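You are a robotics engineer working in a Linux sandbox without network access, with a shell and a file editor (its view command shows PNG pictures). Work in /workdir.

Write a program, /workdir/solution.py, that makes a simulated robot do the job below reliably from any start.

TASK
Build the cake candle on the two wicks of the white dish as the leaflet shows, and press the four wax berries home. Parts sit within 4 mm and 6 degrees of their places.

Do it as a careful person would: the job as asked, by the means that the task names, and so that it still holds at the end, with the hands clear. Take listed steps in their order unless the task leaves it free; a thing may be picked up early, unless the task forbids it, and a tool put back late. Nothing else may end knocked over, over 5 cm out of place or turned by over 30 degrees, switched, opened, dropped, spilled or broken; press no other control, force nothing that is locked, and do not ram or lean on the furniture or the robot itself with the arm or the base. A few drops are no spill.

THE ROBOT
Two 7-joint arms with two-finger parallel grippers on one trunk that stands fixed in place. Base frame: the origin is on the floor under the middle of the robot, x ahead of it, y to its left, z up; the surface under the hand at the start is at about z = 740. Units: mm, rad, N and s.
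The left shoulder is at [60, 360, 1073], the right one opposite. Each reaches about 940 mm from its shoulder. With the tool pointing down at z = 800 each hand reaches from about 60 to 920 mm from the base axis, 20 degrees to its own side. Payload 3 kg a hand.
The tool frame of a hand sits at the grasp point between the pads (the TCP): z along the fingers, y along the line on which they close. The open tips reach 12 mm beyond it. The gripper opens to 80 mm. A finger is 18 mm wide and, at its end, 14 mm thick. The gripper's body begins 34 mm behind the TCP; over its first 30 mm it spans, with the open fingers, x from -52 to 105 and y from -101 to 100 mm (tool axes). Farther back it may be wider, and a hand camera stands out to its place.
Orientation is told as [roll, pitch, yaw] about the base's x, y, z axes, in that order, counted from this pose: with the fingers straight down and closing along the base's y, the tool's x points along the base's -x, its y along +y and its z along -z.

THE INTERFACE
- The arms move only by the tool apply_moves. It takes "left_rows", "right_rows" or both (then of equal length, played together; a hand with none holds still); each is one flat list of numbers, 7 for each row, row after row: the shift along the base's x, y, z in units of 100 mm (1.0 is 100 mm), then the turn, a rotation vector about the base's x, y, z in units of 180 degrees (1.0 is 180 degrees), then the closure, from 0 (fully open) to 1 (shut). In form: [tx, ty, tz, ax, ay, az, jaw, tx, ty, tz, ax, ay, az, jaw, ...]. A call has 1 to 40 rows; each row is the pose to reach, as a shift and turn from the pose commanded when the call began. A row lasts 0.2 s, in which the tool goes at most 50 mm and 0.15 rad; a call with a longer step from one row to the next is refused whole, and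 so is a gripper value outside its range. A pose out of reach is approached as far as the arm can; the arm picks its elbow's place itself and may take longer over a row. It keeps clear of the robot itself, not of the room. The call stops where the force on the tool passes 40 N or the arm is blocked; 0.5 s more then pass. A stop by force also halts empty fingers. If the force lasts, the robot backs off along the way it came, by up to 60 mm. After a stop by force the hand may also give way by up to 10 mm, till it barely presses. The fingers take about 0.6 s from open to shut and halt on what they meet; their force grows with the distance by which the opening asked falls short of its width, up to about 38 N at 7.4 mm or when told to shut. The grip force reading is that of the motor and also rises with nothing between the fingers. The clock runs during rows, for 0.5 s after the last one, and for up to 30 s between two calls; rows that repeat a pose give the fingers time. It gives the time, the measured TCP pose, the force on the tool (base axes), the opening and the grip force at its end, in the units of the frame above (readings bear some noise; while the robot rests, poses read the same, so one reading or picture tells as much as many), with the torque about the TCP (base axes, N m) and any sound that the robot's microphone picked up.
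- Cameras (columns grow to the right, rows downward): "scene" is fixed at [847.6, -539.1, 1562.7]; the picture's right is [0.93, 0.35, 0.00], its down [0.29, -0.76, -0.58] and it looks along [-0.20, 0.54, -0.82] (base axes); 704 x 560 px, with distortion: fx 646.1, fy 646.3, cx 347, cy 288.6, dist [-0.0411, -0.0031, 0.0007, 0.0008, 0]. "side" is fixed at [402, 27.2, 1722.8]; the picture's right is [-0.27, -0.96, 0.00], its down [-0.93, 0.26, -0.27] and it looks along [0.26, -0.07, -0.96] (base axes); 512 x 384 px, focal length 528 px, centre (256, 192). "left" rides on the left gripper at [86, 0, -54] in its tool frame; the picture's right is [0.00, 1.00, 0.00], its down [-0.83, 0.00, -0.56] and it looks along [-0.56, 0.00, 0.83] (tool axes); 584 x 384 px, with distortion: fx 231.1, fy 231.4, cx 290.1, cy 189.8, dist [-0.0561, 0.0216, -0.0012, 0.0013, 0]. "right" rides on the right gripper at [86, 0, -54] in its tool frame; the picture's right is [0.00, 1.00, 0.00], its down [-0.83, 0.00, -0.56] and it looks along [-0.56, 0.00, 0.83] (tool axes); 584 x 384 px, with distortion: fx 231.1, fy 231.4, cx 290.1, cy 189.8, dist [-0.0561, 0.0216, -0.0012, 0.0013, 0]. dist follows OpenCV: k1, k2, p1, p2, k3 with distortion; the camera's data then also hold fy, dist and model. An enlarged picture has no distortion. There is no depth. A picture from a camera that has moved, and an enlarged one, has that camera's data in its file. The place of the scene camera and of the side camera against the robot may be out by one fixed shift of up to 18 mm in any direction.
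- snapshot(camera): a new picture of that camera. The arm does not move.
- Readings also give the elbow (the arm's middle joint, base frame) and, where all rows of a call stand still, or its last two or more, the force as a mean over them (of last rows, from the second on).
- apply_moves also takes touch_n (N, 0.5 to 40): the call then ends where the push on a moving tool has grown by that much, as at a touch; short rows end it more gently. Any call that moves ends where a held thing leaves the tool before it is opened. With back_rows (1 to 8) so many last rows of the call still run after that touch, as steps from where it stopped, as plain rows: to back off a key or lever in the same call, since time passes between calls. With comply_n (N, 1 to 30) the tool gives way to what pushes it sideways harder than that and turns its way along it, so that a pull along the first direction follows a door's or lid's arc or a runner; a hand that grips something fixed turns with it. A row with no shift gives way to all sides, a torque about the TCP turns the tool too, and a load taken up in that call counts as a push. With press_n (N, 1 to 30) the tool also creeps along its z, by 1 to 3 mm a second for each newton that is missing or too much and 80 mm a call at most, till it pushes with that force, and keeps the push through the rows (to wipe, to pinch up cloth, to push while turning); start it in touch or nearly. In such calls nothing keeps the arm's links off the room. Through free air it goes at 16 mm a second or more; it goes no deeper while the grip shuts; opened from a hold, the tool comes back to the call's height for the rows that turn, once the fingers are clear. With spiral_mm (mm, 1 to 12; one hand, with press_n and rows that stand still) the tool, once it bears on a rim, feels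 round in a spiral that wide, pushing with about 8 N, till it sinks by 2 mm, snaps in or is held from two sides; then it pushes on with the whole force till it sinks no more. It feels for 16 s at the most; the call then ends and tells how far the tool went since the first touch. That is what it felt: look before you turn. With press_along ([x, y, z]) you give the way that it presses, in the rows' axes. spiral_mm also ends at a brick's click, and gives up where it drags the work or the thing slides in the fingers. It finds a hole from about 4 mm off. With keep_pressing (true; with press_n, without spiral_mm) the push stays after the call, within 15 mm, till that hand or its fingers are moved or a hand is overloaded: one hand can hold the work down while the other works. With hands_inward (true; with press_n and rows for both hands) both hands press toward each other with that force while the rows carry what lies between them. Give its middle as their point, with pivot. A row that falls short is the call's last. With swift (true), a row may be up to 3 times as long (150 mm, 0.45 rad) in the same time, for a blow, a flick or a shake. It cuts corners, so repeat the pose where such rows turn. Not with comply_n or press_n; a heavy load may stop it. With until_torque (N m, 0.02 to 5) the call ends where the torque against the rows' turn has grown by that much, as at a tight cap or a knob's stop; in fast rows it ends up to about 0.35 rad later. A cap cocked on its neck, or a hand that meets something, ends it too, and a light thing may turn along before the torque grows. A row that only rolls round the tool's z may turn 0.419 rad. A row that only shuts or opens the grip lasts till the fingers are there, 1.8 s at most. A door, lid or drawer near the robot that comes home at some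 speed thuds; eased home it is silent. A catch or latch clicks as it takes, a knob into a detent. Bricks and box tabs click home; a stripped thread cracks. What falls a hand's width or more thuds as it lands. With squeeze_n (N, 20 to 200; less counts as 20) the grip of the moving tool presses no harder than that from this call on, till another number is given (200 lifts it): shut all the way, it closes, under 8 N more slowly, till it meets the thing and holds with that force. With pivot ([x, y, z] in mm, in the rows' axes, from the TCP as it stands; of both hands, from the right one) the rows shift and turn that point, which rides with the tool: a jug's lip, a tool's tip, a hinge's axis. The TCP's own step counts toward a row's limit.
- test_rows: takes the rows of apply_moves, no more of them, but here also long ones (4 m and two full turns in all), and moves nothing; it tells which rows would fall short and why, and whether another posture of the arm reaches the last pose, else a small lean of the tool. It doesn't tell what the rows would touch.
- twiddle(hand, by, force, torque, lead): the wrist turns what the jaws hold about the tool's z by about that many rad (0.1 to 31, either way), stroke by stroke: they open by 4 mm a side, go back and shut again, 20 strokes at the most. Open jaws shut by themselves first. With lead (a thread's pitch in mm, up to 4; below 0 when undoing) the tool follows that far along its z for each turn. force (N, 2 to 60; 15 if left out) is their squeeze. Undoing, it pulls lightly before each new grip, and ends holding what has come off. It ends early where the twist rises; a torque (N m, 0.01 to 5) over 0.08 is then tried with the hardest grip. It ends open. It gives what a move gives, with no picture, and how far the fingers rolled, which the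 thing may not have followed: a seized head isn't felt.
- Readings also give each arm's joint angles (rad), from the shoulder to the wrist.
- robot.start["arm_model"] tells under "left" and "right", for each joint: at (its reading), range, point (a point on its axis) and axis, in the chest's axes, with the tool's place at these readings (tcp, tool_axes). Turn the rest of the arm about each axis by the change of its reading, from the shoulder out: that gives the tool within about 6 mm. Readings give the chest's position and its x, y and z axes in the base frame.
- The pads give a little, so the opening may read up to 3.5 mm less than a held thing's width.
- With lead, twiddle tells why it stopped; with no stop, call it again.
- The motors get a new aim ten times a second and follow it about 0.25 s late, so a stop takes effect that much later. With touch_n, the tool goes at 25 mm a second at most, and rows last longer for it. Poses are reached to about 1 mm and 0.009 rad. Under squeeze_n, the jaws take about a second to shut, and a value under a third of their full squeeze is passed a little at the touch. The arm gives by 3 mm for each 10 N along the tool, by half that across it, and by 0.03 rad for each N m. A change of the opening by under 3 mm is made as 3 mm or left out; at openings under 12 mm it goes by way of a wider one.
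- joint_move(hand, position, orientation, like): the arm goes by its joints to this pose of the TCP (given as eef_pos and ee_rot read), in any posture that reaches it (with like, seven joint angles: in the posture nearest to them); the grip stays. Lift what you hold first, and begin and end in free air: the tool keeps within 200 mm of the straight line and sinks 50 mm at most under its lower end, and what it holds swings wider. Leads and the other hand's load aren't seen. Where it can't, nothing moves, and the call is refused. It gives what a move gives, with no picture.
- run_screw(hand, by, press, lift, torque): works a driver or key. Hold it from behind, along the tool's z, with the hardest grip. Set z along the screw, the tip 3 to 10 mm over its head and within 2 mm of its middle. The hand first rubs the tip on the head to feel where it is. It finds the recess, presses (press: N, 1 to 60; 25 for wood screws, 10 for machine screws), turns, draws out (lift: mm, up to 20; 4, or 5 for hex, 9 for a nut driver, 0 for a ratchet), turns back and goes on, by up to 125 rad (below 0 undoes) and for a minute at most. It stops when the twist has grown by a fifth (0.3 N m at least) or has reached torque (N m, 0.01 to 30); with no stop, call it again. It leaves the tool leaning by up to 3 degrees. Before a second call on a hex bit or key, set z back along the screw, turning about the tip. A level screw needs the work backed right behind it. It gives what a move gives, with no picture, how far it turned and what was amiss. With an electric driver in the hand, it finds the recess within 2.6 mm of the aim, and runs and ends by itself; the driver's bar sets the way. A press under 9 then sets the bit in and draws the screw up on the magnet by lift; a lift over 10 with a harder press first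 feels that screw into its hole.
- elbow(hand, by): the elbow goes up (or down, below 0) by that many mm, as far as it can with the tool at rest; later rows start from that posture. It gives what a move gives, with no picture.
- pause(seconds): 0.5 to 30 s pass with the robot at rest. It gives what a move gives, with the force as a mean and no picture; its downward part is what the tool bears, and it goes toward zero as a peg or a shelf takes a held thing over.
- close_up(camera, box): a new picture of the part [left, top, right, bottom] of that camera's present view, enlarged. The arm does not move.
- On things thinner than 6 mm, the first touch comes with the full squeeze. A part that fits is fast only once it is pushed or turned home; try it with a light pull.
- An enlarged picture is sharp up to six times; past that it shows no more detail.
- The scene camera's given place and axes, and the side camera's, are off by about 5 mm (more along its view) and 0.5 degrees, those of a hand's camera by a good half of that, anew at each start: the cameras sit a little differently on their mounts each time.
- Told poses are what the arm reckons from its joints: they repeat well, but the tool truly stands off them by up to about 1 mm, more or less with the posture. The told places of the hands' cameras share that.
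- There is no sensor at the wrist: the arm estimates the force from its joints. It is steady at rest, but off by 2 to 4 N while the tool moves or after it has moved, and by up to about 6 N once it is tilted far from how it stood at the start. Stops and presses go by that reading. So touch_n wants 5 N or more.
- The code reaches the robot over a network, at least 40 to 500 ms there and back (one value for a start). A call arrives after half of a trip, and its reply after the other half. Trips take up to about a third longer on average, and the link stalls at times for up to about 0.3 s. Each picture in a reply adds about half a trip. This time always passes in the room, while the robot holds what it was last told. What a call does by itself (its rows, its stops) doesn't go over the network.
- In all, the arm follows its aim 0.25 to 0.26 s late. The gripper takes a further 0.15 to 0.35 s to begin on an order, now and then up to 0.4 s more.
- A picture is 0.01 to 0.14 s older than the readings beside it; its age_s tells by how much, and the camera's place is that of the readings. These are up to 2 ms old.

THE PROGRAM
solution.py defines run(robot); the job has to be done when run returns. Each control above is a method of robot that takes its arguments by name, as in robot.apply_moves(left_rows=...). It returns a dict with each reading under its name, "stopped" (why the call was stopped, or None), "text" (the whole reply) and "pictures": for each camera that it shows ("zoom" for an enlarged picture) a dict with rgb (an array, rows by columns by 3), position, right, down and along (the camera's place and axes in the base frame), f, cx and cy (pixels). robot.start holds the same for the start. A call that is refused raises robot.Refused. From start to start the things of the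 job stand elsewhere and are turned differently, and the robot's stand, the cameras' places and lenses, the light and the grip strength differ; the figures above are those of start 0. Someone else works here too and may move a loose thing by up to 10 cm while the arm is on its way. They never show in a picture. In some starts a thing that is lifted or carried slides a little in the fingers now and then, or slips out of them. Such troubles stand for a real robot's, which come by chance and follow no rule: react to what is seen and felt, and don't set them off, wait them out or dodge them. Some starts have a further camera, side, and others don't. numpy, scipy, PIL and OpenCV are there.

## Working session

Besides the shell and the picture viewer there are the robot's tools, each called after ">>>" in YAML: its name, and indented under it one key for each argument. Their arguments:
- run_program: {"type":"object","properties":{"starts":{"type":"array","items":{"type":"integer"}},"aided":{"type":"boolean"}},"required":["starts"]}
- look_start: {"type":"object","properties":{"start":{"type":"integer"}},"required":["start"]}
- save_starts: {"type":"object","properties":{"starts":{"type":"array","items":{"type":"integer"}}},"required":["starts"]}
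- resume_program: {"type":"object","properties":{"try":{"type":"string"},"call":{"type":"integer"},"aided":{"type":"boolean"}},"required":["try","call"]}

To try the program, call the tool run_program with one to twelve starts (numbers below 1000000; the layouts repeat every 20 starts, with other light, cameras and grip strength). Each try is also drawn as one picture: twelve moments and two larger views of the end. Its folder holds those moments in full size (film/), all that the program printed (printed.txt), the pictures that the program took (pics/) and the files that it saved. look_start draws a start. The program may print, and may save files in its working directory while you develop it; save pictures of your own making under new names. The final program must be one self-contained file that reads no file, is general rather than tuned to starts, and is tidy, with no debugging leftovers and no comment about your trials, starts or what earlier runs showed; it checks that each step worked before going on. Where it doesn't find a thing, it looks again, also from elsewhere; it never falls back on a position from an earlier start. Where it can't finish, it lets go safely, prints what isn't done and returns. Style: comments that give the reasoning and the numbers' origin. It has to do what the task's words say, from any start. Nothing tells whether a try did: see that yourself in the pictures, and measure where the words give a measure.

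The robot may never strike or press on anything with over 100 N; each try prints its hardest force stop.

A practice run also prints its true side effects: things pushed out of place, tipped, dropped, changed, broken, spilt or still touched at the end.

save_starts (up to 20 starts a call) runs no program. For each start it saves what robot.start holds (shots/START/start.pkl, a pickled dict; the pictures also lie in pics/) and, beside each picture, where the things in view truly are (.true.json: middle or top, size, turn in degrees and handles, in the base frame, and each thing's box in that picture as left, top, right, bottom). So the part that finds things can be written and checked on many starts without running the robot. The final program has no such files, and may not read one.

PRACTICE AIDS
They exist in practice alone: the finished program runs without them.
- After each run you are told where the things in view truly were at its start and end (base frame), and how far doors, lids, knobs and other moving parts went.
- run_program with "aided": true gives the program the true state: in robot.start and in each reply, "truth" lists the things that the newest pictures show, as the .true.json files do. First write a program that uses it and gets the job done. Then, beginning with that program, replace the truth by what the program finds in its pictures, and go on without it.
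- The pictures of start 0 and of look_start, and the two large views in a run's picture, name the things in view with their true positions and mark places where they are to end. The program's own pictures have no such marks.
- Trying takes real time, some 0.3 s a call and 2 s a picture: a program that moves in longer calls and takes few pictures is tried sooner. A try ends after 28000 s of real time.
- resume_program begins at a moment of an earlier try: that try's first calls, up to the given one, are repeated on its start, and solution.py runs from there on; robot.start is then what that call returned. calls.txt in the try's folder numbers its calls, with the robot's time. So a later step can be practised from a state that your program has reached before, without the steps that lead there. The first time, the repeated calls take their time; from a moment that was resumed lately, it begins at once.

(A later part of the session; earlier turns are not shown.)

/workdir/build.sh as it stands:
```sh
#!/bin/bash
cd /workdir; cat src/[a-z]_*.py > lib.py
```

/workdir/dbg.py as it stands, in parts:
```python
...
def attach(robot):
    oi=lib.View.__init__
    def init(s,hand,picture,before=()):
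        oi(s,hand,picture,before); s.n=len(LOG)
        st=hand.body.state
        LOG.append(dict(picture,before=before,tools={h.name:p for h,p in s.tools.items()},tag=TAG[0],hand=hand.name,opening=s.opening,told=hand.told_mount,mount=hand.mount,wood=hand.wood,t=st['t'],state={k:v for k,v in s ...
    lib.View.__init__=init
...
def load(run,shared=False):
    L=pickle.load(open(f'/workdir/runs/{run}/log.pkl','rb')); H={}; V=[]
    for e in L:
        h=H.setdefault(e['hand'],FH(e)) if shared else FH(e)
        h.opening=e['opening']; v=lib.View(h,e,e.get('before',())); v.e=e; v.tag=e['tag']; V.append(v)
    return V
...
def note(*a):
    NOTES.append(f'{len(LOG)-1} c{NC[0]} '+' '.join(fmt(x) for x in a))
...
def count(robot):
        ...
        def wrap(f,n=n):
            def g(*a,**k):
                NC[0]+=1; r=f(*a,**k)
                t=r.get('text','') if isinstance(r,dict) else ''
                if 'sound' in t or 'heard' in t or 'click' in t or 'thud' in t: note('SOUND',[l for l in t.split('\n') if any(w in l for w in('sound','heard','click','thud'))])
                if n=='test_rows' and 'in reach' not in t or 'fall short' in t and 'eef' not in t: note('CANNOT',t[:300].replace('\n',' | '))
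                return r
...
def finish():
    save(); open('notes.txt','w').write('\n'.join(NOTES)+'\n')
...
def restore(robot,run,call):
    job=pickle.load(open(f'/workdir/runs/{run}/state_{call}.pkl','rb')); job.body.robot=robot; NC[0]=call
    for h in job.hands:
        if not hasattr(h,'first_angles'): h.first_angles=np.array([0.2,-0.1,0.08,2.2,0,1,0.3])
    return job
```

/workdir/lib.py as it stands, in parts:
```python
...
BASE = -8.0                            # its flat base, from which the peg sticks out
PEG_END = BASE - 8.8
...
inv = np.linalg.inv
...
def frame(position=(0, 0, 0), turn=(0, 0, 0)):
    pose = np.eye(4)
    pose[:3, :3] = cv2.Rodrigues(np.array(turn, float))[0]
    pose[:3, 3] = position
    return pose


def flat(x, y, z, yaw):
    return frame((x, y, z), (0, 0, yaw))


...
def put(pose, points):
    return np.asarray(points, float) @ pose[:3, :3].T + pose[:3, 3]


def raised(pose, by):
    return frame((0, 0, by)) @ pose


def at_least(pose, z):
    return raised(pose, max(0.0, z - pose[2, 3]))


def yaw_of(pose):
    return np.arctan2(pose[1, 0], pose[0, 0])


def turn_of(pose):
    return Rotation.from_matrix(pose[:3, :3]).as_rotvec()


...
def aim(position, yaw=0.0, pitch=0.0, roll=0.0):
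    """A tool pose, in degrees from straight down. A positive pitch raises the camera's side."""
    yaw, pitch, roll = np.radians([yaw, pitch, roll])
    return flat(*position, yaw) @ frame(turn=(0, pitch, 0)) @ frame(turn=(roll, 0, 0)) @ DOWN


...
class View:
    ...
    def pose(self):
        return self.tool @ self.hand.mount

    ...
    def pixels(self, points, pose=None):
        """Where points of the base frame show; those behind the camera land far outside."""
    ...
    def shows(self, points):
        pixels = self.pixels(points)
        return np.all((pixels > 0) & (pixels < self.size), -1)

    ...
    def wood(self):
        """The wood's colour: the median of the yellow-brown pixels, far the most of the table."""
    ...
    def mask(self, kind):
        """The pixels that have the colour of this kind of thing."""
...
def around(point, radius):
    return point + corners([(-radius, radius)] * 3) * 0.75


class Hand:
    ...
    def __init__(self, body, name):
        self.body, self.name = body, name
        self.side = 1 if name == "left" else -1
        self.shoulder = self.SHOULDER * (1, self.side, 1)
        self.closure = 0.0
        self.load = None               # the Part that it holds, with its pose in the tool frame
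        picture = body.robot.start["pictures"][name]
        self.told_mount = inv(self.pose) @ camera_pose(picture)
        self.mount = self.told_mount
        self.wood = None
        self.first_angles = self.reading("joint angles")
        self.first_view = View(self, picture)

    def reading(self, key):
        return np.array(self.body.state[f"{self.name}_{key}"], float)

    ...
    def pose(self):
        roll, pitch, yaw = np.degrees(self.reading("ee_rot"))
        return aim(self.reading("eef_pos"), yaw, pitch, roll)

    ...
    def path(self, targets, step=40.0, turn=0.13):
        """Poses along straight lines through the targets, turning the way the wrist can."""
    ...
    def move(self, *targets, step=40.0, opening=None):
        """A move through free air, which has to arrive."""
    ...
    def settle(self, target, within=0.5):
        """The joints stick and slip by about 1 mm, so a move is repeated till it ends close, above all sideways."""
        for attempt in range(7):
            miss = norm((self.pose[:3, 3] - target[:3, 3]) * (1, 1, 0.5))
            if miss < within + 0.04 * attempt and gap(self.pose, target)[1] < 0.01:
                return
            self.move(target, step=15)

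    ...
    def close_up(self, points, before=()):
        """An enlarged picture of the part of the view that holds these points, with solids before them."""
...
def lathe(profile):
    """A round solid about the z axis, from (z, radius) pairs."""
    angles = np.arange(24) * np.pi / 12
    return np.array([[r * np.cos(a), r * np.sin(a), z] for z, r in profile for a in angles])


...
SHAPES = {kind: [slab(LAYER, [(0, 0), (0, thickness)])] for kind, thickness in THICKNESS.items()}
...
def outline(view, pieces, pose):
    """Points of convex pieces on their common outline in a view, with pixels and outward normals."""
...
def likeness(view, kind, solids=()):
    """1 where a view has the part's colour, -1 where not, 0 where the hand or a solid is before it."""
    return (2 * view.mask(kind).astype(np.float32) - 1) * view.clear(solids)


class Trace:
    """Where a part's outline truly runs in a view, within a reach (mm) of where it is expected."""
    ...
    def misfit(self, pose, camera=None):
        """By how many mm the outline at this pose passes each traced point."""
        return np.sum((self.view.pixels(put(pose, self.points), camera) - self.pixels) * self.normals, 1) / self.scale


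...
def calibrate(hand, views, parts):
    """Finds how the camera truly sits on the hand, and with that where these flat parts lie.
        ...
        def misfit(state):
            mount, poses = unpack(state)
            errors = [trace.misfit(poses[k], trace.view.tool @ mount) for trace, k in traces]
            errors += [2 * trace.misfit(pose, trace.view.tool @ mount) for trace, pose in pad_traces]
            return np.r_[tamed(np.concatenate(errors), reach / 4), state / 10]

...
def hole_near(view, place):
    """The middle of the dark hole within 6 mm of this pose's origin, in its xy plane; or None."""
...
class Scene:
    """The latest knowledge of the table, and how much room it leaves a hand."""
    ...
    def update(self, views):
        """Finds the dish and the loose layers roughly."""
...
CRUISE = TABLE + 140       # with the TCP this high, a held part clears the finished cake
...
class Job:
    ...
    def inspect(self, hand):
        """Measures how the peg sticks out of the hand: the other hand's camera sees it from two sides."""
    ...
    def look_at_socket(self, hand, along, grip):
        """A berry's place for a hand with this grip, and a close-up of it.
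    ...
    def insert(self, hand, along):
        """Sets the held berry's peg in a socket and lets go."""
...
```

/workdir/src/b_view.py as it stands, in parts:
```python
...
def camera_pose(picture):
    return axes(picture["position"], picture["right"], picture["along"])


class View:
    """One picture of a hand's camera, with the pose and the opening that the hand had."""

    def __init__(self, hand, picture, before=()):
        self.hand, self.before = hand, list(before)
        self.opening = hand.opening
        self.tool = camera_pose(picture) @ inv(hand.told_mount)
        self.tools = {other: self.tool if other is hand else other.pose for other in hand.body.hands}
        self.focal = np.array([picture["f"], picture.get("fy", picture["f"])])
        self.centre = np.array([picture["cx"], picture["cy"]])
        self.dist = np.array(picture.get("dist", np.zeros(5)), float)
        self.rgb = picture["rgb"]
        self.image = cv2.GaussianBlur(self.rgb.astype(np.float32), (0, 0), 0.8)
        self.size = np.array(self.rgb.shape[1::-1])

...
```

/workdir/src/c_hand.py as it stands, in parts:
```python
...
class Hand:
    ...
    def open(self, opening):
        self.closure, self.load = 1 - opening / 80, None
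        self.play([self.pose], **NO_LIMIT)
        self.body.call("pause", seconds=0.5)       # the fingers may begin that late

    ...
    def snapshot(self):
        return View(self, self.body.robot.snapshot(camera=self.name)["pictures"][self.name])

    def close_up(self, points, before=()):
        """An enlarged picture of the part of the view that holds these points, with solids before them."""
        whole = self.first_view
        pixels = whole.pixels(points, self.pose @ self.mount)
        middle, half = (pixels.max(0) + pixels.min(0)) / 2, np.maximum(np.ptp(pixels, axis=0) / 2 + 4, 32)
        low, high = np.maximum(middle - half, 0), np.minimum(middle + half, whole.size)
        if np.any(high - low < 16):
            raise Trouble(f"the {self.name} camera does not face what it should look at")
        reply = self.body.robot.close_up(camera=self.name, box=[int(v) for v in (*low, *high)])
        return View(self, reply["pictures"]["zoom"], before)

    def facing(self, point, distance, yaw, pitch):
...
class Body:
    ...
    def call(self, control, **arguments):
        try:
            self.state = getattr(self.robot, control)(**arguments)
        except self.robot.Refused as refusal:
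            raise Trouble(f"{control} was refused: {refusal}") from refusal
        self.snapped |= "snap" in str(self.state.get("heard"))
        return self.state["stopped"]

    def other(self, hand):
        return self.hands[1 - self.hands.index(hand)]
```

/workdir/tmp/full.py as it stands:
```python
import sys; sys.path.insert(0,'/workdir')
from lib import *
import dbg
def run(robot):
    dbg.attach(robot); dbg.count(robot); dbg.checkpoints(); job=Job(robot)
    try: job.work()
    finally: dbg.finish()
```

```bash
cd /workdir && grep -E '>> insert' runs/042_start81/notes.txt; cat > solution.py <<'E'
import sys; sys.path.insert(0,'/workdir')
from lib import *
import dbg
np.set_printoptions(precision=2,suppress=True,linewidth=200)
def run(robot):
    dbg.attach(robot); dbg.count(robot); job=dbg.restore(robot,'042_start81',CALL)
    hand=job.hands[1]; other=job.hands[0]; scene=job.scene; berry=hand.load; along=-48.
    job.inspect(hand)
    place, view = job.look_at_socket(hand, along, inv(berry.pose))
    hole = hole_near(view, raised(place, BASE - 0.6)); place = place @ frame(hole)
    print('hole',hole,'place',place[:3,3],np.degrees(yaw_of(place)),'peg',put(berry.pose,(0,0,PEG_END)),berry.pose[:3,2],hand.reading('joint angles'))
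    print('mount',(inv(hand.told_mount)@hand.mount)[:3,3],np.degrees(turn_of(inv(hand.told_mount)@hand.mount)))
    hand.move(at_least(place @ inv(berry.pose), CRUISE))
    ims=[]
    for h in (30,20,13,10):
        over=place @ frame((0,0,h)) @ inv(berry.pose); hand.move(over,step=10); hand.settle(over,.3)
        v=hand.close_up(around(put(place,(0,0,BASE+4)),18)); im=v.rgb.copy()
        print(h,hole_near(v,raised(place,BASE-.6)),put(inv(place),put(hand.pose@berry.pose,(0,0,PEG_END))),v.size)
        for p in v.pixels(put(place,lathe([(BASE,3.6)]))): cv2.circle(im,tuple(int(round(x)) for x in p),1,(255,255,0),-1)
        for p in outline(v,SHAPES[berry.kind],hand.pose@berry.pose)[1]: cv2.circle(im,tuple(int(round(x)) for x in p),1,(0,255,255),-1)
        ims.append(cv2.resize(im,(450,450)))
    cv2.imwrite('ov.png',np.hstack(ims)[...,::-1])
    dbg.finish()
E
c=$(grep -E '>> insert right -48' runs/042_start81/notes.txt | awk '{print substr($2,2)}'); sed -i "s/CALL)/$c)/" solution.py; echo $c
```

```text
48 c318 >> insert left -13.0
65 c455 >> insert right 13.0
85 c637 >> insert right -48.0
103 c791 >> insert right 48.0
637
```

>>> resume_program:
  try: "042_start81"
  call: 637

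```text
start 81: the program ran to its end; ended at 819 s after 44 calls; force stops 0; side effects: cc berry0 is still touched; picture: runs/043_start81/film.png
truly, at the start (base frame, mm): wicked cake dish middle [691.0, -63.0, 787.0], turned -86.0 degrees; brown wax sponge middle [783.0, 109.0, 747.0], turned -153.0 degrees; wax cream layer middle [558.0, -184.0, 745.0], turned 162.0 degrees; pink wax sponge middle [504.0, -310.0, 747.0], turned -127.0 degrees; wax cream layer middle [533.0, -52.0, 745.0], turned 136.0 degrees; yellow wax sponge middle [543.0, 92.0, 747.0], turned 36.0 degrees; green wax icing middle [817.0, -283.0, 746.0], turned -61.0 degrees; wax strawberry middle [676.0, -185.0, 750.0], turned 92.0 degrees; wax blackberry middle [860.0, -16.0, 749.0], turned 172.0 degrees; wax blackberry middle [617.0, -117.0, 749.0], turned 67.0 degrees; wax strawberry middle [695.0, -276.0, 750.0], turned -172.0 degrees; red tape gun middle [654.0, 275.0, 769.0], turned 0.0 degrees; unwicked tin middle [670.0, -458.0, 753.0], turned -90.0 degrees
truly, at the end (base frame, mm): wicked cake dish middle [692.0, -62.0, 787.0], turned -87.0 degrees; brown wax sponge middle [691.0, -62.0, 756.0], turned 93.0 degrees; wax cream layer middle [693.0, -62.0, 792.0], turned -86.0 degrees; pink wax sponge middle [693.0, -62.0, 780.0], turned -87.0 degrees; wax cream layer middle [693.0, -62.0, 768.0], turned 93.0 degrees; yellow wax sponge middle [693.0, -62.0, 804.0], turned 93.0 degrees; green wax icing middle [693.0, -62.0, 816.0], turned -87.0 degrees; wax strawberry middle [697.0, -110.0, 837.0], turned -132.0 degrees; wax blackberry middle [692.0, -49.0, 827.0], turned -100.0 degrees; wax blackberry middle [694.0, -75.0, 827.0], turned 107.0 degrees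; wax strawberry middle [695.0, -276.0, 750.0], turned -172.0 degrees; berry block middle [790.0, -65.0, 748.0], turned -90.0 degrees; brown carton back bottom flap middle [536.0, 485.0, 750.0], turned to 0.0 degrees (shut 90.0, open 0.0); brown carton right bottom flap middle [540.0, 455.0, 744.0], turned to -0.0 degrees (shut 90.0, open 0.0); cake candle leaflet middle [1021.0, 2.0, 873.0], turned -89.0 degrees; brown carton back wall middle [620.0, 485.0, 750.0], turned to 178.0 degrees (shut 90.0, open 0.0)
truly, parts that move: brown carton back bottom flap turns from 90 (shut) to 0 (open) degrees: 0 at the start, 0 to 0 on the way, 0 at the end; brown carton right bottom flap turns from 90 (shut) to 0 (open) degrees: -0 at the start, -0 to -0 on the way, -0 at the end; brown carton back wall turns from 90 (shut) to 0 (open) degrees: 178 at the start, 178 to 178 on the way, 178 at the end; brown carton right wall turns from 90 (shut) to 0 (open) degrees: 2 at the start, 2 to 2 on the way, 2 at the end; brown carton right top flap turns from 90 (shut) to 0 (open) degrees: -0 at the start, -0 to -0 on the way, -0 at the end
hole [-2.57 -0.03  0.  ] place [ 697.34 -110.18  829.83] -86.6097573417756 peg [-1.13  0.35 22.59] [ 0.   -0.02 -1.  ] [ 0.16  0.7   0.34  1.59 -0.29  0.87 -1.04]
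mount [-0.71 -1.95  3.99] [-0.2   0.   -0.03]
30 [-0.3  -0.06  0.  ] [-0.2  -0.06 13.08] [584 385]
20 [-0.19  0.01  0.  ] [0.21 0.17 3.48] [584 385]
13 [-2.36  0.81  0.  ] [-0.08 -0.11 -4.12] [584 385]
10 [-0.45  0.45  0.  ] [-0.46  0.1  -7.52] [584 385]
```

View /workdir/runs/043_start81/ov.png

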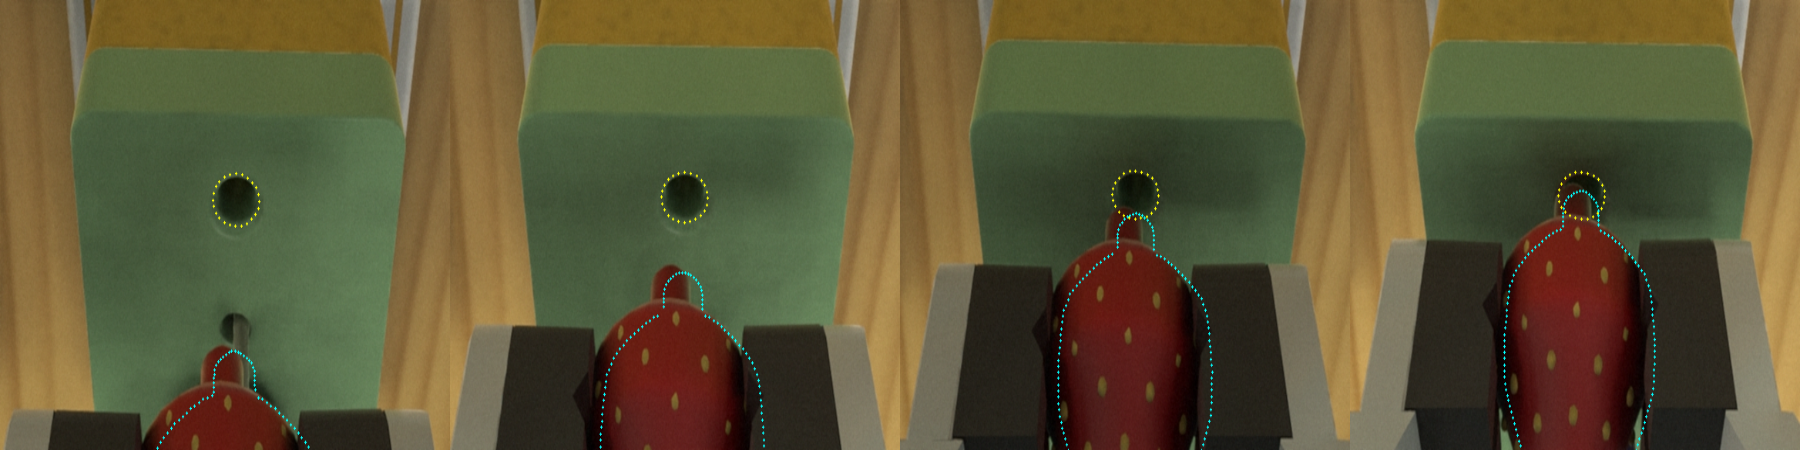

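```bash
cd /workdir && cat > tmp/creep.py <<'E'
import sys; sys.path.insert(0,'/workdir')
from lib import *; import dbg
np.set_printoptions(precision=2,suppress=True,linewidth=200)
V=dbg.load(sys.argv[1]); R={'left':[],'right':[]}
for k,v in enumerate(V[2:],2):
    st=v.e['state']; n=v.hand.name; r,p,y=np.degrees(st[n+'_ee_rot']); P=aim(st[n+'_eef_pos'],y,p,r)
    D=inv(P)@v.tool; R[n].append(np.r_[D[:3,3],np.degrees(turn_of(D))])
    if len(sys.argv)>2: print(k,n,R[n][-1],v.e.get('age_s'),st[n+'_gripper_width'])
for n in R:
    if R[n]: print(n,len(R[n]),np.mean(R[n],0),np.std(R[n],0))
E
python tmp/creep.py 043_start81 1; python tmp/creep.py 042_start81;  python tmp/creep.py 042_start82
```

```text
2 right [ 1.41 -1.92  0.21  0.06  0.17  0.02] 0.041 18.8
3 right [ 0.49 -1.54  0.65  0.11  0.1   0.04] 0.052 18.8
4 right [ 0.49 -1.62  0.64  0.11  0.09  0.03] 0.032 18.8
5 right [ 0.31 -1.67  0.2   0.13  0.14  0.01] 0.045 18.8
6 right [ 0.51 -1.79  0.29  0.14  0.1  -0.04] 0.031 18.8
7 right [ 0.39 -1.78  0.32  0.15  0.16 -0.05] 0.037 18.8
8 right [ 0.4  -1.26  0.4   0.15  0.09  0.05] 0.023 18.8
right 7 [ 0.57 -1.65  0.39  0.12  0.12  0.01] [0.35 0.2  0.17 0.03 0.03 0.04]
left 42 [ 0.14 -0.19  0.05 -0.03  0.11  0.04] [0.28 0.2  0.22 0.08 0.06 0.08]
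right 72 [ 0.56 -1.43  0.33  0.11  0.13  0.01] [0.62 0.56 0.35 0.06 0.07 0.05]
left 63 [-0.11  0.3   0.03 -0.02 -0.06 -0.  ] [0.3  0.28 0.29 0.06 0.05 0.04]
right 21 [ 0.75  0.4  -0.29 -0.14 -0.01  0.05] [0.44 0.44 0.35 0.1  0.05 0.06]
```

```bash
cd /workdir && cat > tmp/creep2.py <<'E'
import sys; sys.path.insert(0,'/workdir')
from lib import *; import dbg
np.set_printoptions(precision=2,suppress=True,linewidth=200)
V=dbg.load(sys.argv[1]); last=None
for k,v in enumerate(V):
    st=v.e['state']; n=v.hand.name
    if n!=sys.argv[2]: continue
    r,p,y=np.degrees(st[n+'_ee_rot']); P=aim(st[n+'_eef_pos'],y,p,r)
    D=inv(P)@v.tool
    if k<int(sys.argv[3]): print(k,np.round(P[:3,3]),np.round([y,p,r]),'tool',D[:3,3],'base',v.tool[:3,3]-P[:3,3],np.degrees(turn_of(v.tool@inv(P))),v.e.get('age_s'))
print(v.e['told'][:3,3], [ (k,v.e[k]) for k in ('position','right','along')])
E
python tmp/creep2.py 042_start81 right 70
```

```text
1 [ 547. -293. 1110.] [0. 0. 0.] tool [0. 0. 0.] base [0. 0. 0.] [ 0. -0. -0.] 0.021
7 [ 600. -170. 1000.] [-0. 12.  0.] tool [-0.4   0.14  0.03] base [ 0.38  0.14 -0.11] [0.02 0.   0.04] 0.036
8 [660. -40. 990.] [-35.  -0.  -0.] tool [0.66 0.77 0.61] base [-0.09  1.01 -0.61] [0.05 0.08 0.06] 0.021
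9 [660. -59. 980.] [75. 25.  1.] tool [ 0.45 -1.66 -0.45] base [ 1.56 -0.63  0.59] [-0.06 -0.17  0.05] 0.042
10 [ 590. -251.  990.] [165.  34.  -0.] tool [ 1.85 -1.63  1.05] base [2.47 1.02 0.18] [ 0.04 -0.19  0.  ] 0.032
11 [ 560. -330.  980.] [70.  5. -0.] tool [ 0.24 -1.51  0.69] base [ 1.32 -0.8  -0.66] [-0.11  0.08 -0.12] 0.052
19 [ 506. -309.  806.] [53. 12. -0.] tool [ 0.07 -0.77  0.08] base [ 0.57 -0.53 -0.06] [-0.03 -0.05  0.01] 0.05
20 [692. -61. 866.] [94. 12. -0.] tool [ 0.96 -2.05  0.03] base [ 2.11 -0.81  0.19] [-0.11 -0.11 -0.02] 0.046
21 [695. -63. 865.] [93. 13.  0.] tool [ 0.34 -1.34  0.47] base [ 1.36 -0.36 -0.38] [-0.11 -0.14 -0.04] 0.049
22 [694. -62. 865.] [93. 13.  0.] tool [ 0.27 -1.53  0.25] base [ 1.54 -0.24 -0.18] [-0.11 -0.14  0.02] 0.045
23 [694. -63. 865.] [93. 14.  0.] tool [ 0.63 -1.79  0.3 ] base [ 1.83 -0.58 -0.15] [-0.06 -0.18  0.02] 0.045
24 [693. -61. 881.] [94. 13.  0.] tool [ 0.54 -2.04  0.38] base [ 2.07 -0.49 -0.26] [-0.15 -0.08 -0.06] 0.048
28 [544.  92. 805.] [36.  0.  0.] tool [-0.24 -0.12  0.17] base [ 0.26  0.04 -0.17] [-0.06  0.04 -0.02] 0.031
29 [692. -62. 865.] [93. -0.  0.] tool [ 0.28 -1.63  0.4 ] base [ 1.65 -0.19 -0.41] [-0.15 -0.18  0.01] 0.05
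30 [694. -62. 864.] [93.  1.  0.] tool [ 0.15 -1.85  0.04] base [ 1.86 -0.04 -0.05] [-0.16 -0.15 -0.1 ] 0.034
31 [694. -61. 864.] [93.  1.  0.] tool [ 0.53 -1.83  0.36] base [ 1.85 -0.44 -0.36] [-0.19 -0.07 -0.03] 0.034
32 [694. -63. 864.] [93.  1.  0.] tool [ 0.54 -1.91  0.05] base [ 1.94 -0.44 -0.05] [-0.06 -0.18 -0.02] 0.027
33 [693. -61. 881.] [93.  2.  0.] tool [ 0.61 -1.58  0.2 ] base [ 1.61 -0.53 -0.18] [-0.11 -0.09 -0.07] 0.031
34 [ 820. -283.  805.] [119.   0.   0.] tool [ 0.35 -2.14  0.75] base [ 2.04  0.73 -0.75] [-0.05 -0.16  0.01] 0.031
35 [694. -61. 865.] [94. -0. -0.] tool [ 0.36 -2.06  0.9 ] base [ 2.08 -0.22 -0.89] [-0.16 -0.14 -0.02] 0.028
36 [694. -63. 880.] [94.  0.  0.] tool [ 0.44 -1.91 -0.12] base [ 1.94 -0.32  0.12] [-0.08 -0.18 -0.05] 0.023
37 [ 628. -120.  806.] [ 58. -15.   0.] tool [ 0.04 -1.32  0.46] base [ 1.16 -0.62 -0.45] [-0.13 -0.08  0.02] 0.045
38 [598. -76. 806.] [ 58. -15.  -0.] tool [ 0.04 -0.86  0.51] base [ 0.78 -0.38 -0.5 ] [-0.06 -0.01  0.04] 0.049
41 [567.   6. 806.] [ 70. -25.   0.] tool [-0.09 -1.47  0.62] base [ 1.5  -0.17 -0.53] [-0.14 -0.06 -0.02] 0.025
42 [492.  34. 806.] [ 70. -25.   0.] tool [-0.18 -1.21  0.73] base [ 1.3   0.04 -0.58] [-0.16 -0.05 -0.05] 0.052
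45 [ 644. -172.  942.] [-162.  -90. -118.] tool [ 0.89 -1.34  1.08] base [ 1.51  0.83 -0.88] [-0.12 -0.04 -0.07] 0.04
46 [ 566. -159.  942.] [174. -90. -95.] tool [ 0.66 -1.17  0.89] base [ 1.32  0.66 -0.65] [-0.09 -0.03  0.05] 0.035
49 [ 620. -221.  906.] [ 90. -56.   1.] tool [ 0.52 -1.47  0.79] base [ 1.47  0.37 -0.88] [-0.2  -0.08 -0.05] 0.04
50 [ 620. -221.  906.] [ 90. -56.   1.] tool [ 0.53 -1.57  0.8 ] base [ 1.57  0.37 -0.89] [-0.2  -0.08 -0.05] 0.048
54 [690. -29. 879.] [94. -0.  0.] tool [ 0.54 -1.79 -0.09] base [ 1.82 -0.43  0.09] [-0.11 -0.2  -0.09] 0.038
55 [690. -29. 879.] [94. -0.  0.] tool [ 0.51 -1.63 -0.02] base [ 1.65 -0.4   0.02] [-0.09 -0.23 -0.16] 0.044
56 [823.  16. 808.] [-164.   30.    0.] tool [ 2.19 -1.15  0.81] base [1.89 1.75 0.4 ] [ 0.18 -0.24  0.02] 0.046
57 [846. -60. 808.] [-164.   30.   -0.] tool [ 2.07 -0.85  0.86] base [1.9  1.44 0.29] [ 0.13 -0.25  0.01] 0.034
58 [824.  13. 810.] [-158.   30.    0.] tool [ 2.12 -0.59  1.01] base [1.95 1.43 0.19] [ 0.15 -0.25  0.04] 0.024
59 [853. -60. 810.] [-158.   30.    0.] tool [ 1.99 -0.84  1.06] base [1.77 1.62 0.08] [ 0.12 -0.27  0.04] 0.045
60 [555. -42. 806.] [-3. 14.  0.] tool [ 0.02 -0.07 -0.03] base [-0.02 -0.07  0.04] [-0.07  0.06  0.01] 0.035
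61 [558.  38. 806.] [-3. 14.  0.] tool [-0.16 -0.3   0.88] base [-0.08 -0.29 -0.89] [-0.16  0.17  0.08] 0.049
64 [664.  21. 956.] [80. -0.  0.] tool [-0.4  -1.84 -0.04] base [1.88 0.07 0.04] [-0.09 -0.07  0.03] 0.028
65 [585.  34. 955.] [80. -0. -0.] tool [-0.14 -1.3  -0.44] base [ 1.3  -0.09  0.45] [-0.08 -0.11  0.03] 0.022
68 [621.   1. 885.] [140.   0.   0.] tool [ 1.41 -1.55  0.36] base [ 2.07  0.28 -0.36] [-0.05 -0.21 -0.07] 0.04
69 [690.  -2. 880.] [94.  0. -4.] tool [ 0.51 -1.7   0.27] base [ 1.74 -0.4  -0.16] [-0.14 -0.18 -0.02] 0.044
[ 85.4   0.5 -54.4] [('position', array([695.4, -56.5, 933.8])), ('right', array([-1.  , -0.07, -0.  ])), ('along', array([-0.03,  0.57, -0.82]))]
```

```bash
cd /workdir && cat > tmp/t_cal.py <<'E'
import sys,glob,json; sys.path.insert(0,'/workdir')
from lib import *; import dbg, lib
from multiprocessing import Pool
np.set_printoptions(precision=2,suppress=True,linewidth=200)
def one(d):
    run=d.split('/')[1]; s=int(run.split('start')[1]); out=[]
    for mode in 'cam','tcp':
        V=dbg.load(run,True)[2:12]; H={v.hand.name:v.hand for v in V}
        for v in V:
            if mode=='tcp':
                st=v.e['state']; n=v.hand.name; r,p,y=np.degrees(st[n+'_ee_rot']); v.tool=aim(st[n+'_eef_pos'],y,p,r)
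        for h in H.values():
            h.mount=h.told_mount; h.wood=None
            for _ in range(2): h.wood=np.median([v.wood() for v in V if v.hand is h],0)
        sc=Scene(); sc.update(V); parts=[sc.dish]+sc.loose; res=[]; pos=[]
        for n,h in H.items():
            own=[v for v in V if v.hand is h]; calibrate(h,own,parts)
            e=np.concatenate([Trace(v,likeness(v,p.kind),p.kind,p.pose,2).misfit(p.pose) for v in own for p in parts if v.shows(p.place) and p.kind!='cream'])
            pe=np.concatenate([Trace(v,2*v.mask('pad').astype(np.float32)-1,'pad',P,1.5).misfit(P) for v in own for P in [v.tool@flat(0,0,0,t)@frame((0,v.opening/2,0)) for t in (0,np.pi)]])
            D=inv(h.told_mount)@h.mount
            res.append(f'{n[0]} {np.mean(np.abs(e)):.2f} pad {np.mean(np.abs(pe)):.2f} {D[:3,3]} {np.degrees(turn_of(D))}'); pos.append(np.array([p.place for p in parts]))
        out.append(f'{s} {mode} '+' | '.join(res)+f' l-r {(pos[0]-pos[1]).mean(0)[:2]}')
    return '\n'.join(out)
if __name__=='__main__':
    with Pool(4) as p: print('\n'.join(p.map(one,sorted(glob.glob('runs/042*'))[:8])))
E
nproc; python tmp/t_cal.py
```

```text
2
70 cam l 0.41 pad 0.16 [-0.84 -0.14 -4.83] [ 0.2  -0.01 -0.15] | r 0.46 pad 0.16 [-2.83 -2.24 -0.43] [-0.24 -0.    0.11] l-r [ 0.56 -3.1 ]
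70 tcp l 0.46 pad 0.16 [-0.73 -0.25 -4.78] [ 0.14 -0.06 -0.13] | r 0.51 pad 0.16 [-2.57 -2.14 -0.62] [-0.14 -0.12  0.18] l-r [-0.07 -2.58]
71 cam l 0.57 pad 0.16 [ 1.22 -0.64 -3.1 ] [-0.02  0.29 -0.1 ] | r 0.54 pad 0.16 [-0.52 -1.87  5.55] [-0.26  0.14  0.13] l-r [-0.67 -2.89]
71 tcp l 0.58 pad 0.16 [ 1.16 -0.6  -3.09] [ 0.    0.32 -0.08] | r 0.51 pad 0.16 [-0.26 -1.73  5.44] [-0.16  0.05  0.24] l-r [ 0.39 -2.65]
74 cam l 0.43 pad 0.18 [-1.98 -0.12 -6.  ] [-0.16  0.1   0.57] | r 0.43 pad 0.17 [1.82 0.13 3.79] [-0.12 -0.23  0.08] l-r [-0.22  1.06]
74 tcp l 0.41 pad 0.19 [-1.99 -0.01 -6.14] [-0.09  0.13  0.64] | r 0.48 pad 0.17 [1.33 0.27 3.79] [-0.05  0.   -0.02] l-r [-0.13  0.28]
80 cam l 0.51 pad 0.16 [0.56 0.35 4.82] [-0.22  0.2  -0.08] | r 0.60 pad 0.16 [-0.31  0.01 -1.34] [-0.15  0.36 -0.08] l-r [ 0.22 -1.65]
80 tcp l 0.47 pad 0.15 [0.61 0.41 4.74] [-0.16  0.14 -0.18] | r 0.44 pad 0.16 [-0.19  0.01 -1.47] [-0.12  0.28 -0.07] l-r [ 0.39 -0.32]
81 cam l 0.53 pad 0.16 [-0.72 -0.94  0.49] [-0.34  0.15  0.17] | r 0.63 pad 0.14 [-0.71 -1.95  3.99] [-0.2   0.   -0.03] l-r [-2.01 -2.58]
81 tcp l 0.52 pad 0.15 [-0.56 -0.86  0.38] [-0.25  0.04  0.12] | r 0.49 pad 0.15 [-0.48 -1.45  3.73] [ 0.11 -0.12 -0.03] l-r [-1.04 -1.96]
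82 cam l 0.36 pad 0.17 [ 1.11 -0.32  0.34] [-0.16  0.07  0.1 ] | r 0.54 pad 0.17 [ 3.56 -3.25 -2.8 ] [ 0.03  0.2  -0.09] l-r [ 0.9  -0.99]
82 tcp l 0.40 pad 0.16 [ 1.05 -0.42  0.45] [-0.23  0.1   0.07] | r 0.50 pad 0.16 [ 3.02 -3.21 -2.91] [ 0.09  0.45 -0.15] l-r [ 1.72 -1.74]
83 cam l 0.55 pad 0.14 [ 1.46 -2.61  0.02] [-0.38 -0.07  0.01] | r 0.69 pad 0.15 [0.09 2.09 2.11] [-0.27  0.11 -0.1 ] l-r [ 0.76 -2.39]
83 tcp l 0.49 pad 0.14 [ 1.27 -2.76  0.11] [-0.46  0.03 -0.  ] | r 0.66 pad 0.15 [-0.2   2.04  2.24] [-0.34  0.26 -0.12] l-r [ 1.15 -3.72]
84 cam l 0.50 pad 0.19 [ 2.42 -0.6  -3.69] [0.04 0.08 0.36] | r 0.47 pad 0.18 [ 0.06 -1.17 -5.52] [-0.29  0.34 -0.1 ] l-r [-1.65 -2.37]
84 tcp l 0.53 pad 0.18 [ 2.34 -0.8  -3.66] [-0.04  0.09  0.32] | r 0.42 pad 0.19 [ 0.19 -0.78 -5.65] [-0.06  0.25 -0.16] l-r [ 0.24 -1.47]
```

```bash
cd /workdir && python - <<'E'
p='src/b_view.py'; s=open(p).read()
s=s.replace('''    """One picture of a hand's camera, with the pose and the opening that the hand had."""
''','''    """One picture of a hand's camera, with the pose and the opening that the hand had.

    The camera is placed by the hand's reading, not by its own told place: the two part by up to
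    2 mm with the posture, and the hand moves by the former. Solids before the view are not looked at.
    """
''')
s=s.replace('''        self.tool = camera_pose(picture) @ inv(hand.told_mount)
        self.tools = {other: self.tool if other is hand else other.pose for other in hand.body.hands}
''','''        self.tool = hand.pose
        self.tools = {each: each.pose for each in hand.body.hands}
''')
open(p,'w').write(s)
p='src/c_hand.py'; s=open(p).read()
s=s.replace('''        return View(self, self.body.robot.snapshot(camera=self.name)["pictures"][self.name])
''','''        self.body.call("snapshot", camera=self.name)
        return View(self, self.body.state["pictures"][self.name])
''')
s=s.replace('''        reply = self.body.robot.close_up(camera=self.name, box=[int(v) for v in (*low, *high)])
        return View(self, reply["pictures"]["zoom"], before)
''','''        self.body.call("close_up", camera=self.name, box=[int(v) for v in (*low, *high)])
        return View(self, self.body.state["pictures"]["zoom"], before)
''')
open(p,'w').write(s)
p='dbg.py'; s=open(p).read()
s=s.replace("h.opening=e['opening']; v=","st=e['state']; r,p,y=np.degrees(st[h.name+'_ee_rot']); h.pose=lib.aim(st[h.name+'_eef_pos'],y,p,r); h.opening=e['opening']; v=")
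s=s.replace("                if 'sound' in t or","                if n=='apply_moves' and r.get('stopped') and 'touch' not in r['stopped']: note('STOP',r['stopped'][:160],r['left_eef_pos'],r['right_eef_pos'])\n                if 'sound' in t or")
open(p,'w').write(s)
E
./build.sh; for s in 80 89; do echo $s; grep -n -i -E 'force|stop' runs/042_start$s/calls.txt | head -5; done; grep -E 'touch|press|SOUND|under|shut|TROUBLE|>>' runs/042_start80/notes.txt | cut -c1-130 | sed -n 12,70p
```

```text
80
89
23 c127 >> thread left
25 c141 >> add_layer
26 c156 shut 49.9 0.80
26 c157 >> thread right
30 c176 >> add_layer
31 c186 shut 49.9 28.0
31 c187 >> thread right
33 c200 >> add_berry -13.0 blackberry
35 c218 shut 20.1 16.3
37 c245 shut 17.7 17.4
37 c246 >> stand_up right
39 c265 under -0.22 [1.30 -2.30 -2.70] 12.1
41 c285 >> insert right -13.0
51 c347 >> press_home -13.0 blackberry
53 c356 touch 4.27 [637.4 -26.4 854.8] [-0.40 1.50 0.50]
53 c357 press 8 [637.9 -26.4 854.7] [-2.50 -0.50 7.90]
53 c358 press 10 [638.1 -26.6 854.6] [-2.60 0.60 11.1]
53 c359 press 12 [638.1 -26.3 854.5] [-2.30 0.20 12.6]
53 c360 press 14 [638.7 -25.8 854.3] [-2.10 -0.80 14.1]
53 c361 SOUND [heard: snap]
53 c361 press 16 [638.3 -26.3 853.9] [-4.20 -2.60 15.0]
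53 c363 >> add_berry 13.0 blackberry
55 c379 shut 17.4 17.7
55 c380 >> stand_up right
57 c398 under 0.23 [1.50 -2.40 -1.50] 12.1
59 c416 >> insert right 13.0
64 c442 >> press_home 13.0 blackberry
66 c451 touch 4.57 [637.8 0.10 855.1] [0.60 -0.30 1.90]
66 c452 press 8 [638.0 0.10 854.9] [-0.90 -0.70 8.30]
66 c453 press 10 [638.0 0.20 854.9] [-1.20 -0.80 9.90]
66 c454 press 12 [638.1 0.30 854.8] [-1.70 -1.00 11.7]
66 c455 press 14 [638.6 0.80 854.7] [-2.50 -1.40 14.7]
66 c456 SOUND [heard: snap]
66 c456 press 16 [637.6 0.30 853.6] [-4.20 -2.50 15.5]
66 c458 >> add_berry -48.0 strawberry
68 c477 shut 20.1 16.7
72 c515 shut 18.6 18.5
72 c516 >> stand_up left
74 c532 under 0.21 [0.50 3.80 -2.00] 12.1
76 c551 >> insert left -48.0
81 c580 >> press_home -48.0 strawberry
83 c589 touch 4.77 [635.7 -63.1 858.6] [0.50 2.80 -0.20]
83 c590 press 8 [635.9 -63.3 858.2] [0.30 2.80 7.60]
83 c591 press 10 [636.4 -63.8 857.9] [-0.20 3.30 10.3]
83 c592 press 12 [636.2 -63.6 857.9] [0.20 2.90 11.9]
83 c593 SOUND [heard: snap]
83 c593 press 14 [636.4 -63.8 857.2] [-0.90 4.30 14.0]
83 c595 >> add_berry 48.0 strawberry
85 c613 shut 19.8 18.1
87 c635 shut 18.9 16.4
87 c636 >> stand_up right
89 c651 under -0.53 [1.60 -3.00 -1.20] 12.1
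91 c674 >> insert right 48.0
101 c734 >> press_home 48.0 strawberry
103 c743 touch 4.54 [639.2 35.5 858.4] [-1.90 0.50 1.40]
103 c744 press 8 [639.5 35.6 858.1] [-2.60 -0.30 7.40]
103 c745 press 10 [639.7 35.8 858.0] [-2.70 -0.50 10.7]
103 c746 press 12 [640.3 36.1 857.8] [-2.60 -0.30 12.4]
103 c747 press 14 [640.0 36.4 857.7] [-0.80 0.20 14.3]
```

```bash
cd /workdir && cat runs/042_start80/printed.txt; ls runs/042_start80/film; awk '{d=$2-p; p=$2; if (d>5) print $0, d}' runs/042_start80/calls.txt | head -30 | tr '\n' ';'; echo; grep -E 'TROUBLE|shut|>>|grasp' runs/042_start89/notes.txt | cut -c1-150 | head -50
```

```text
The cake candle is built and its berries are home.
00_0s.png
01_43s.png
02_92s.png
03_120s.png
04_172s.png
05_243s.png
06_338s.png
07_470s.png
08_645s.png
09_755s.png
10_884s.png
11_985s.png
27 61.9 s test_rows 16;314 423.0 s apply_moves 5.6;383 505.6 s apply_moves 5.2;387 513.2 s apply_moves 5;465 612.1 s apply_moves 5.1;482 638.4 s apply_moves 5.1;519 690.2 s apply_moves 5.2;522 696.4 s apply_moves 5.1;639 846.3 s apply_moves 5.3;643 853.4 s apply_moves 5.2;
11 c26 >> add_layer
12 c31 grasp left 1.89 False [643.6 222.7 756.2] [-0.00 12.0 0.00] [6.94 2.60]
12 c36 shut 49.5 31.8
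12 c37 >> thread left
12 c39 TROUBLE the left hand fell short by 1 mm and 0.00 rad (stopped in row 4 (left hand): the held thing left the tool; the commanded pose is now th
22 c68 >> add_layer
23 c74 grasp left 1.87 False [644.7 222.6 755.9] [-0.00 -12.0 0.00] [6.14 2.30]
23 c79 shut 49.5 31.7
23 c80 >> thread left
28 c116 >> add_layer
29 c121 grasp left 0.31 False [508.4 43.1 754.4] [0.00 0.00 0.00] [30.0 2.36]
29 c125 shut 49.1 32.0
29 c126 >> thread left
31 c140 >> add_layer
32 c145 grasp left 0.10 False [407.5 -192.7 754.2] [0.00 0.00 0.00] [15.5 2.22]
32 c149 shut 49.5 31.8
32 c150 >> thread left
34 c163 >> add_layer
35 c172 grasp right 0.19 False [501.6 184.1 754.3] [0.00 0.00 0.00] [7.72 2.33]
35 c179 shut 49.1 32.1
35 c180 >> thread right
37 c194 >> add_layer
39 c213 grasp right 0.15 False [508.8 235.7 754.2] [-0.00 0.00 0.00] [11.1 2.18]
39 c218 shut 49.5 31.9
39 c219 >> thread right
41 c234 >> add_layer
42 c239 grasp right 0.05 False [636.6 -44.5 754.7] [0.00 0.00 0.00] [27.9 2.73]
42 c243 shut 49.9 32.0
42 c244 >> thread right
44 c261 >> add_berry -13.0 blackberry
46 c270 grasp right 6.76 False [798.6 -25.5 756.7] [-0.00 -15.0 0.00] [13.7 2.80]
46 c274 shut 19.9 18.5
50 c301 grasp right 0.03 True [556.2 30.1 754.3] [0.00 -2.07 0.00] [30.0 2.01]
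50 c305 shut 17.6 18.2
50 c306 >> stand_up right
54 c341 >> insert right -13.0
64 c416 >> press_home -13.0 blackberry
66 c432 >> add_berry 13.0 blackberry
68 c444 grasp left 7.25 False [807.4 146.9 755.9] [-0.00 -15.0 0.00] [15.4 2.02]
68 c449 shut 25.0 18.7
70 c470 grasp right 0.26 True [569.9 18.6 755.7] [0.00 -1.95 0.00] [30.0 3.42]
70 c474 shut 17.6 18.2
70 c475 >> stand_up right
74 c507 >> insert right 13.0
79 c533 >> press_home 13.0 blackberry
81 c549 >> add_berry -48.0 strawberry
83 c559 grasp right 0.68 True [706.5 -166.4 756.5] [-0.00 19.4 0.00] [30.0 2.18]
83 c565 shut 18.7 17.6
83 c566 >> stand_up right
83 c569 TROUBLE the right hand fell short by 66 mm and 1.93 rad (stopped in row 14 (right hand): the held thing left the tool; the commanded pose is n
```

```bash
cd /workdir && cp tmp/full.py solution.py; cat > tmp/sum.sh <<'E'
#!/bin/bash
for d in runs/$1*; do echo -n "${d#*start} "; grep -E ' (thread|insert) [-0-9]|>> (thread|insert)' $d/notes.txt | awk '{ if ($3==">>") printf(" %s", ($4=="thread")?substr($5,1,1):toupper(substr($5,1,1))); else if ($3=="thread") printf("%s", ($5>8)?"x":"o"); else printf("%s", ($4>3)?"x":"o") } END {print ""}'; grep -E 'STOP|TROUBLE' $d/notes.txt | cut -c1-${2:-170}; done
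E
chmod +x tmp/sum.sh
```

```text
(no output)
```

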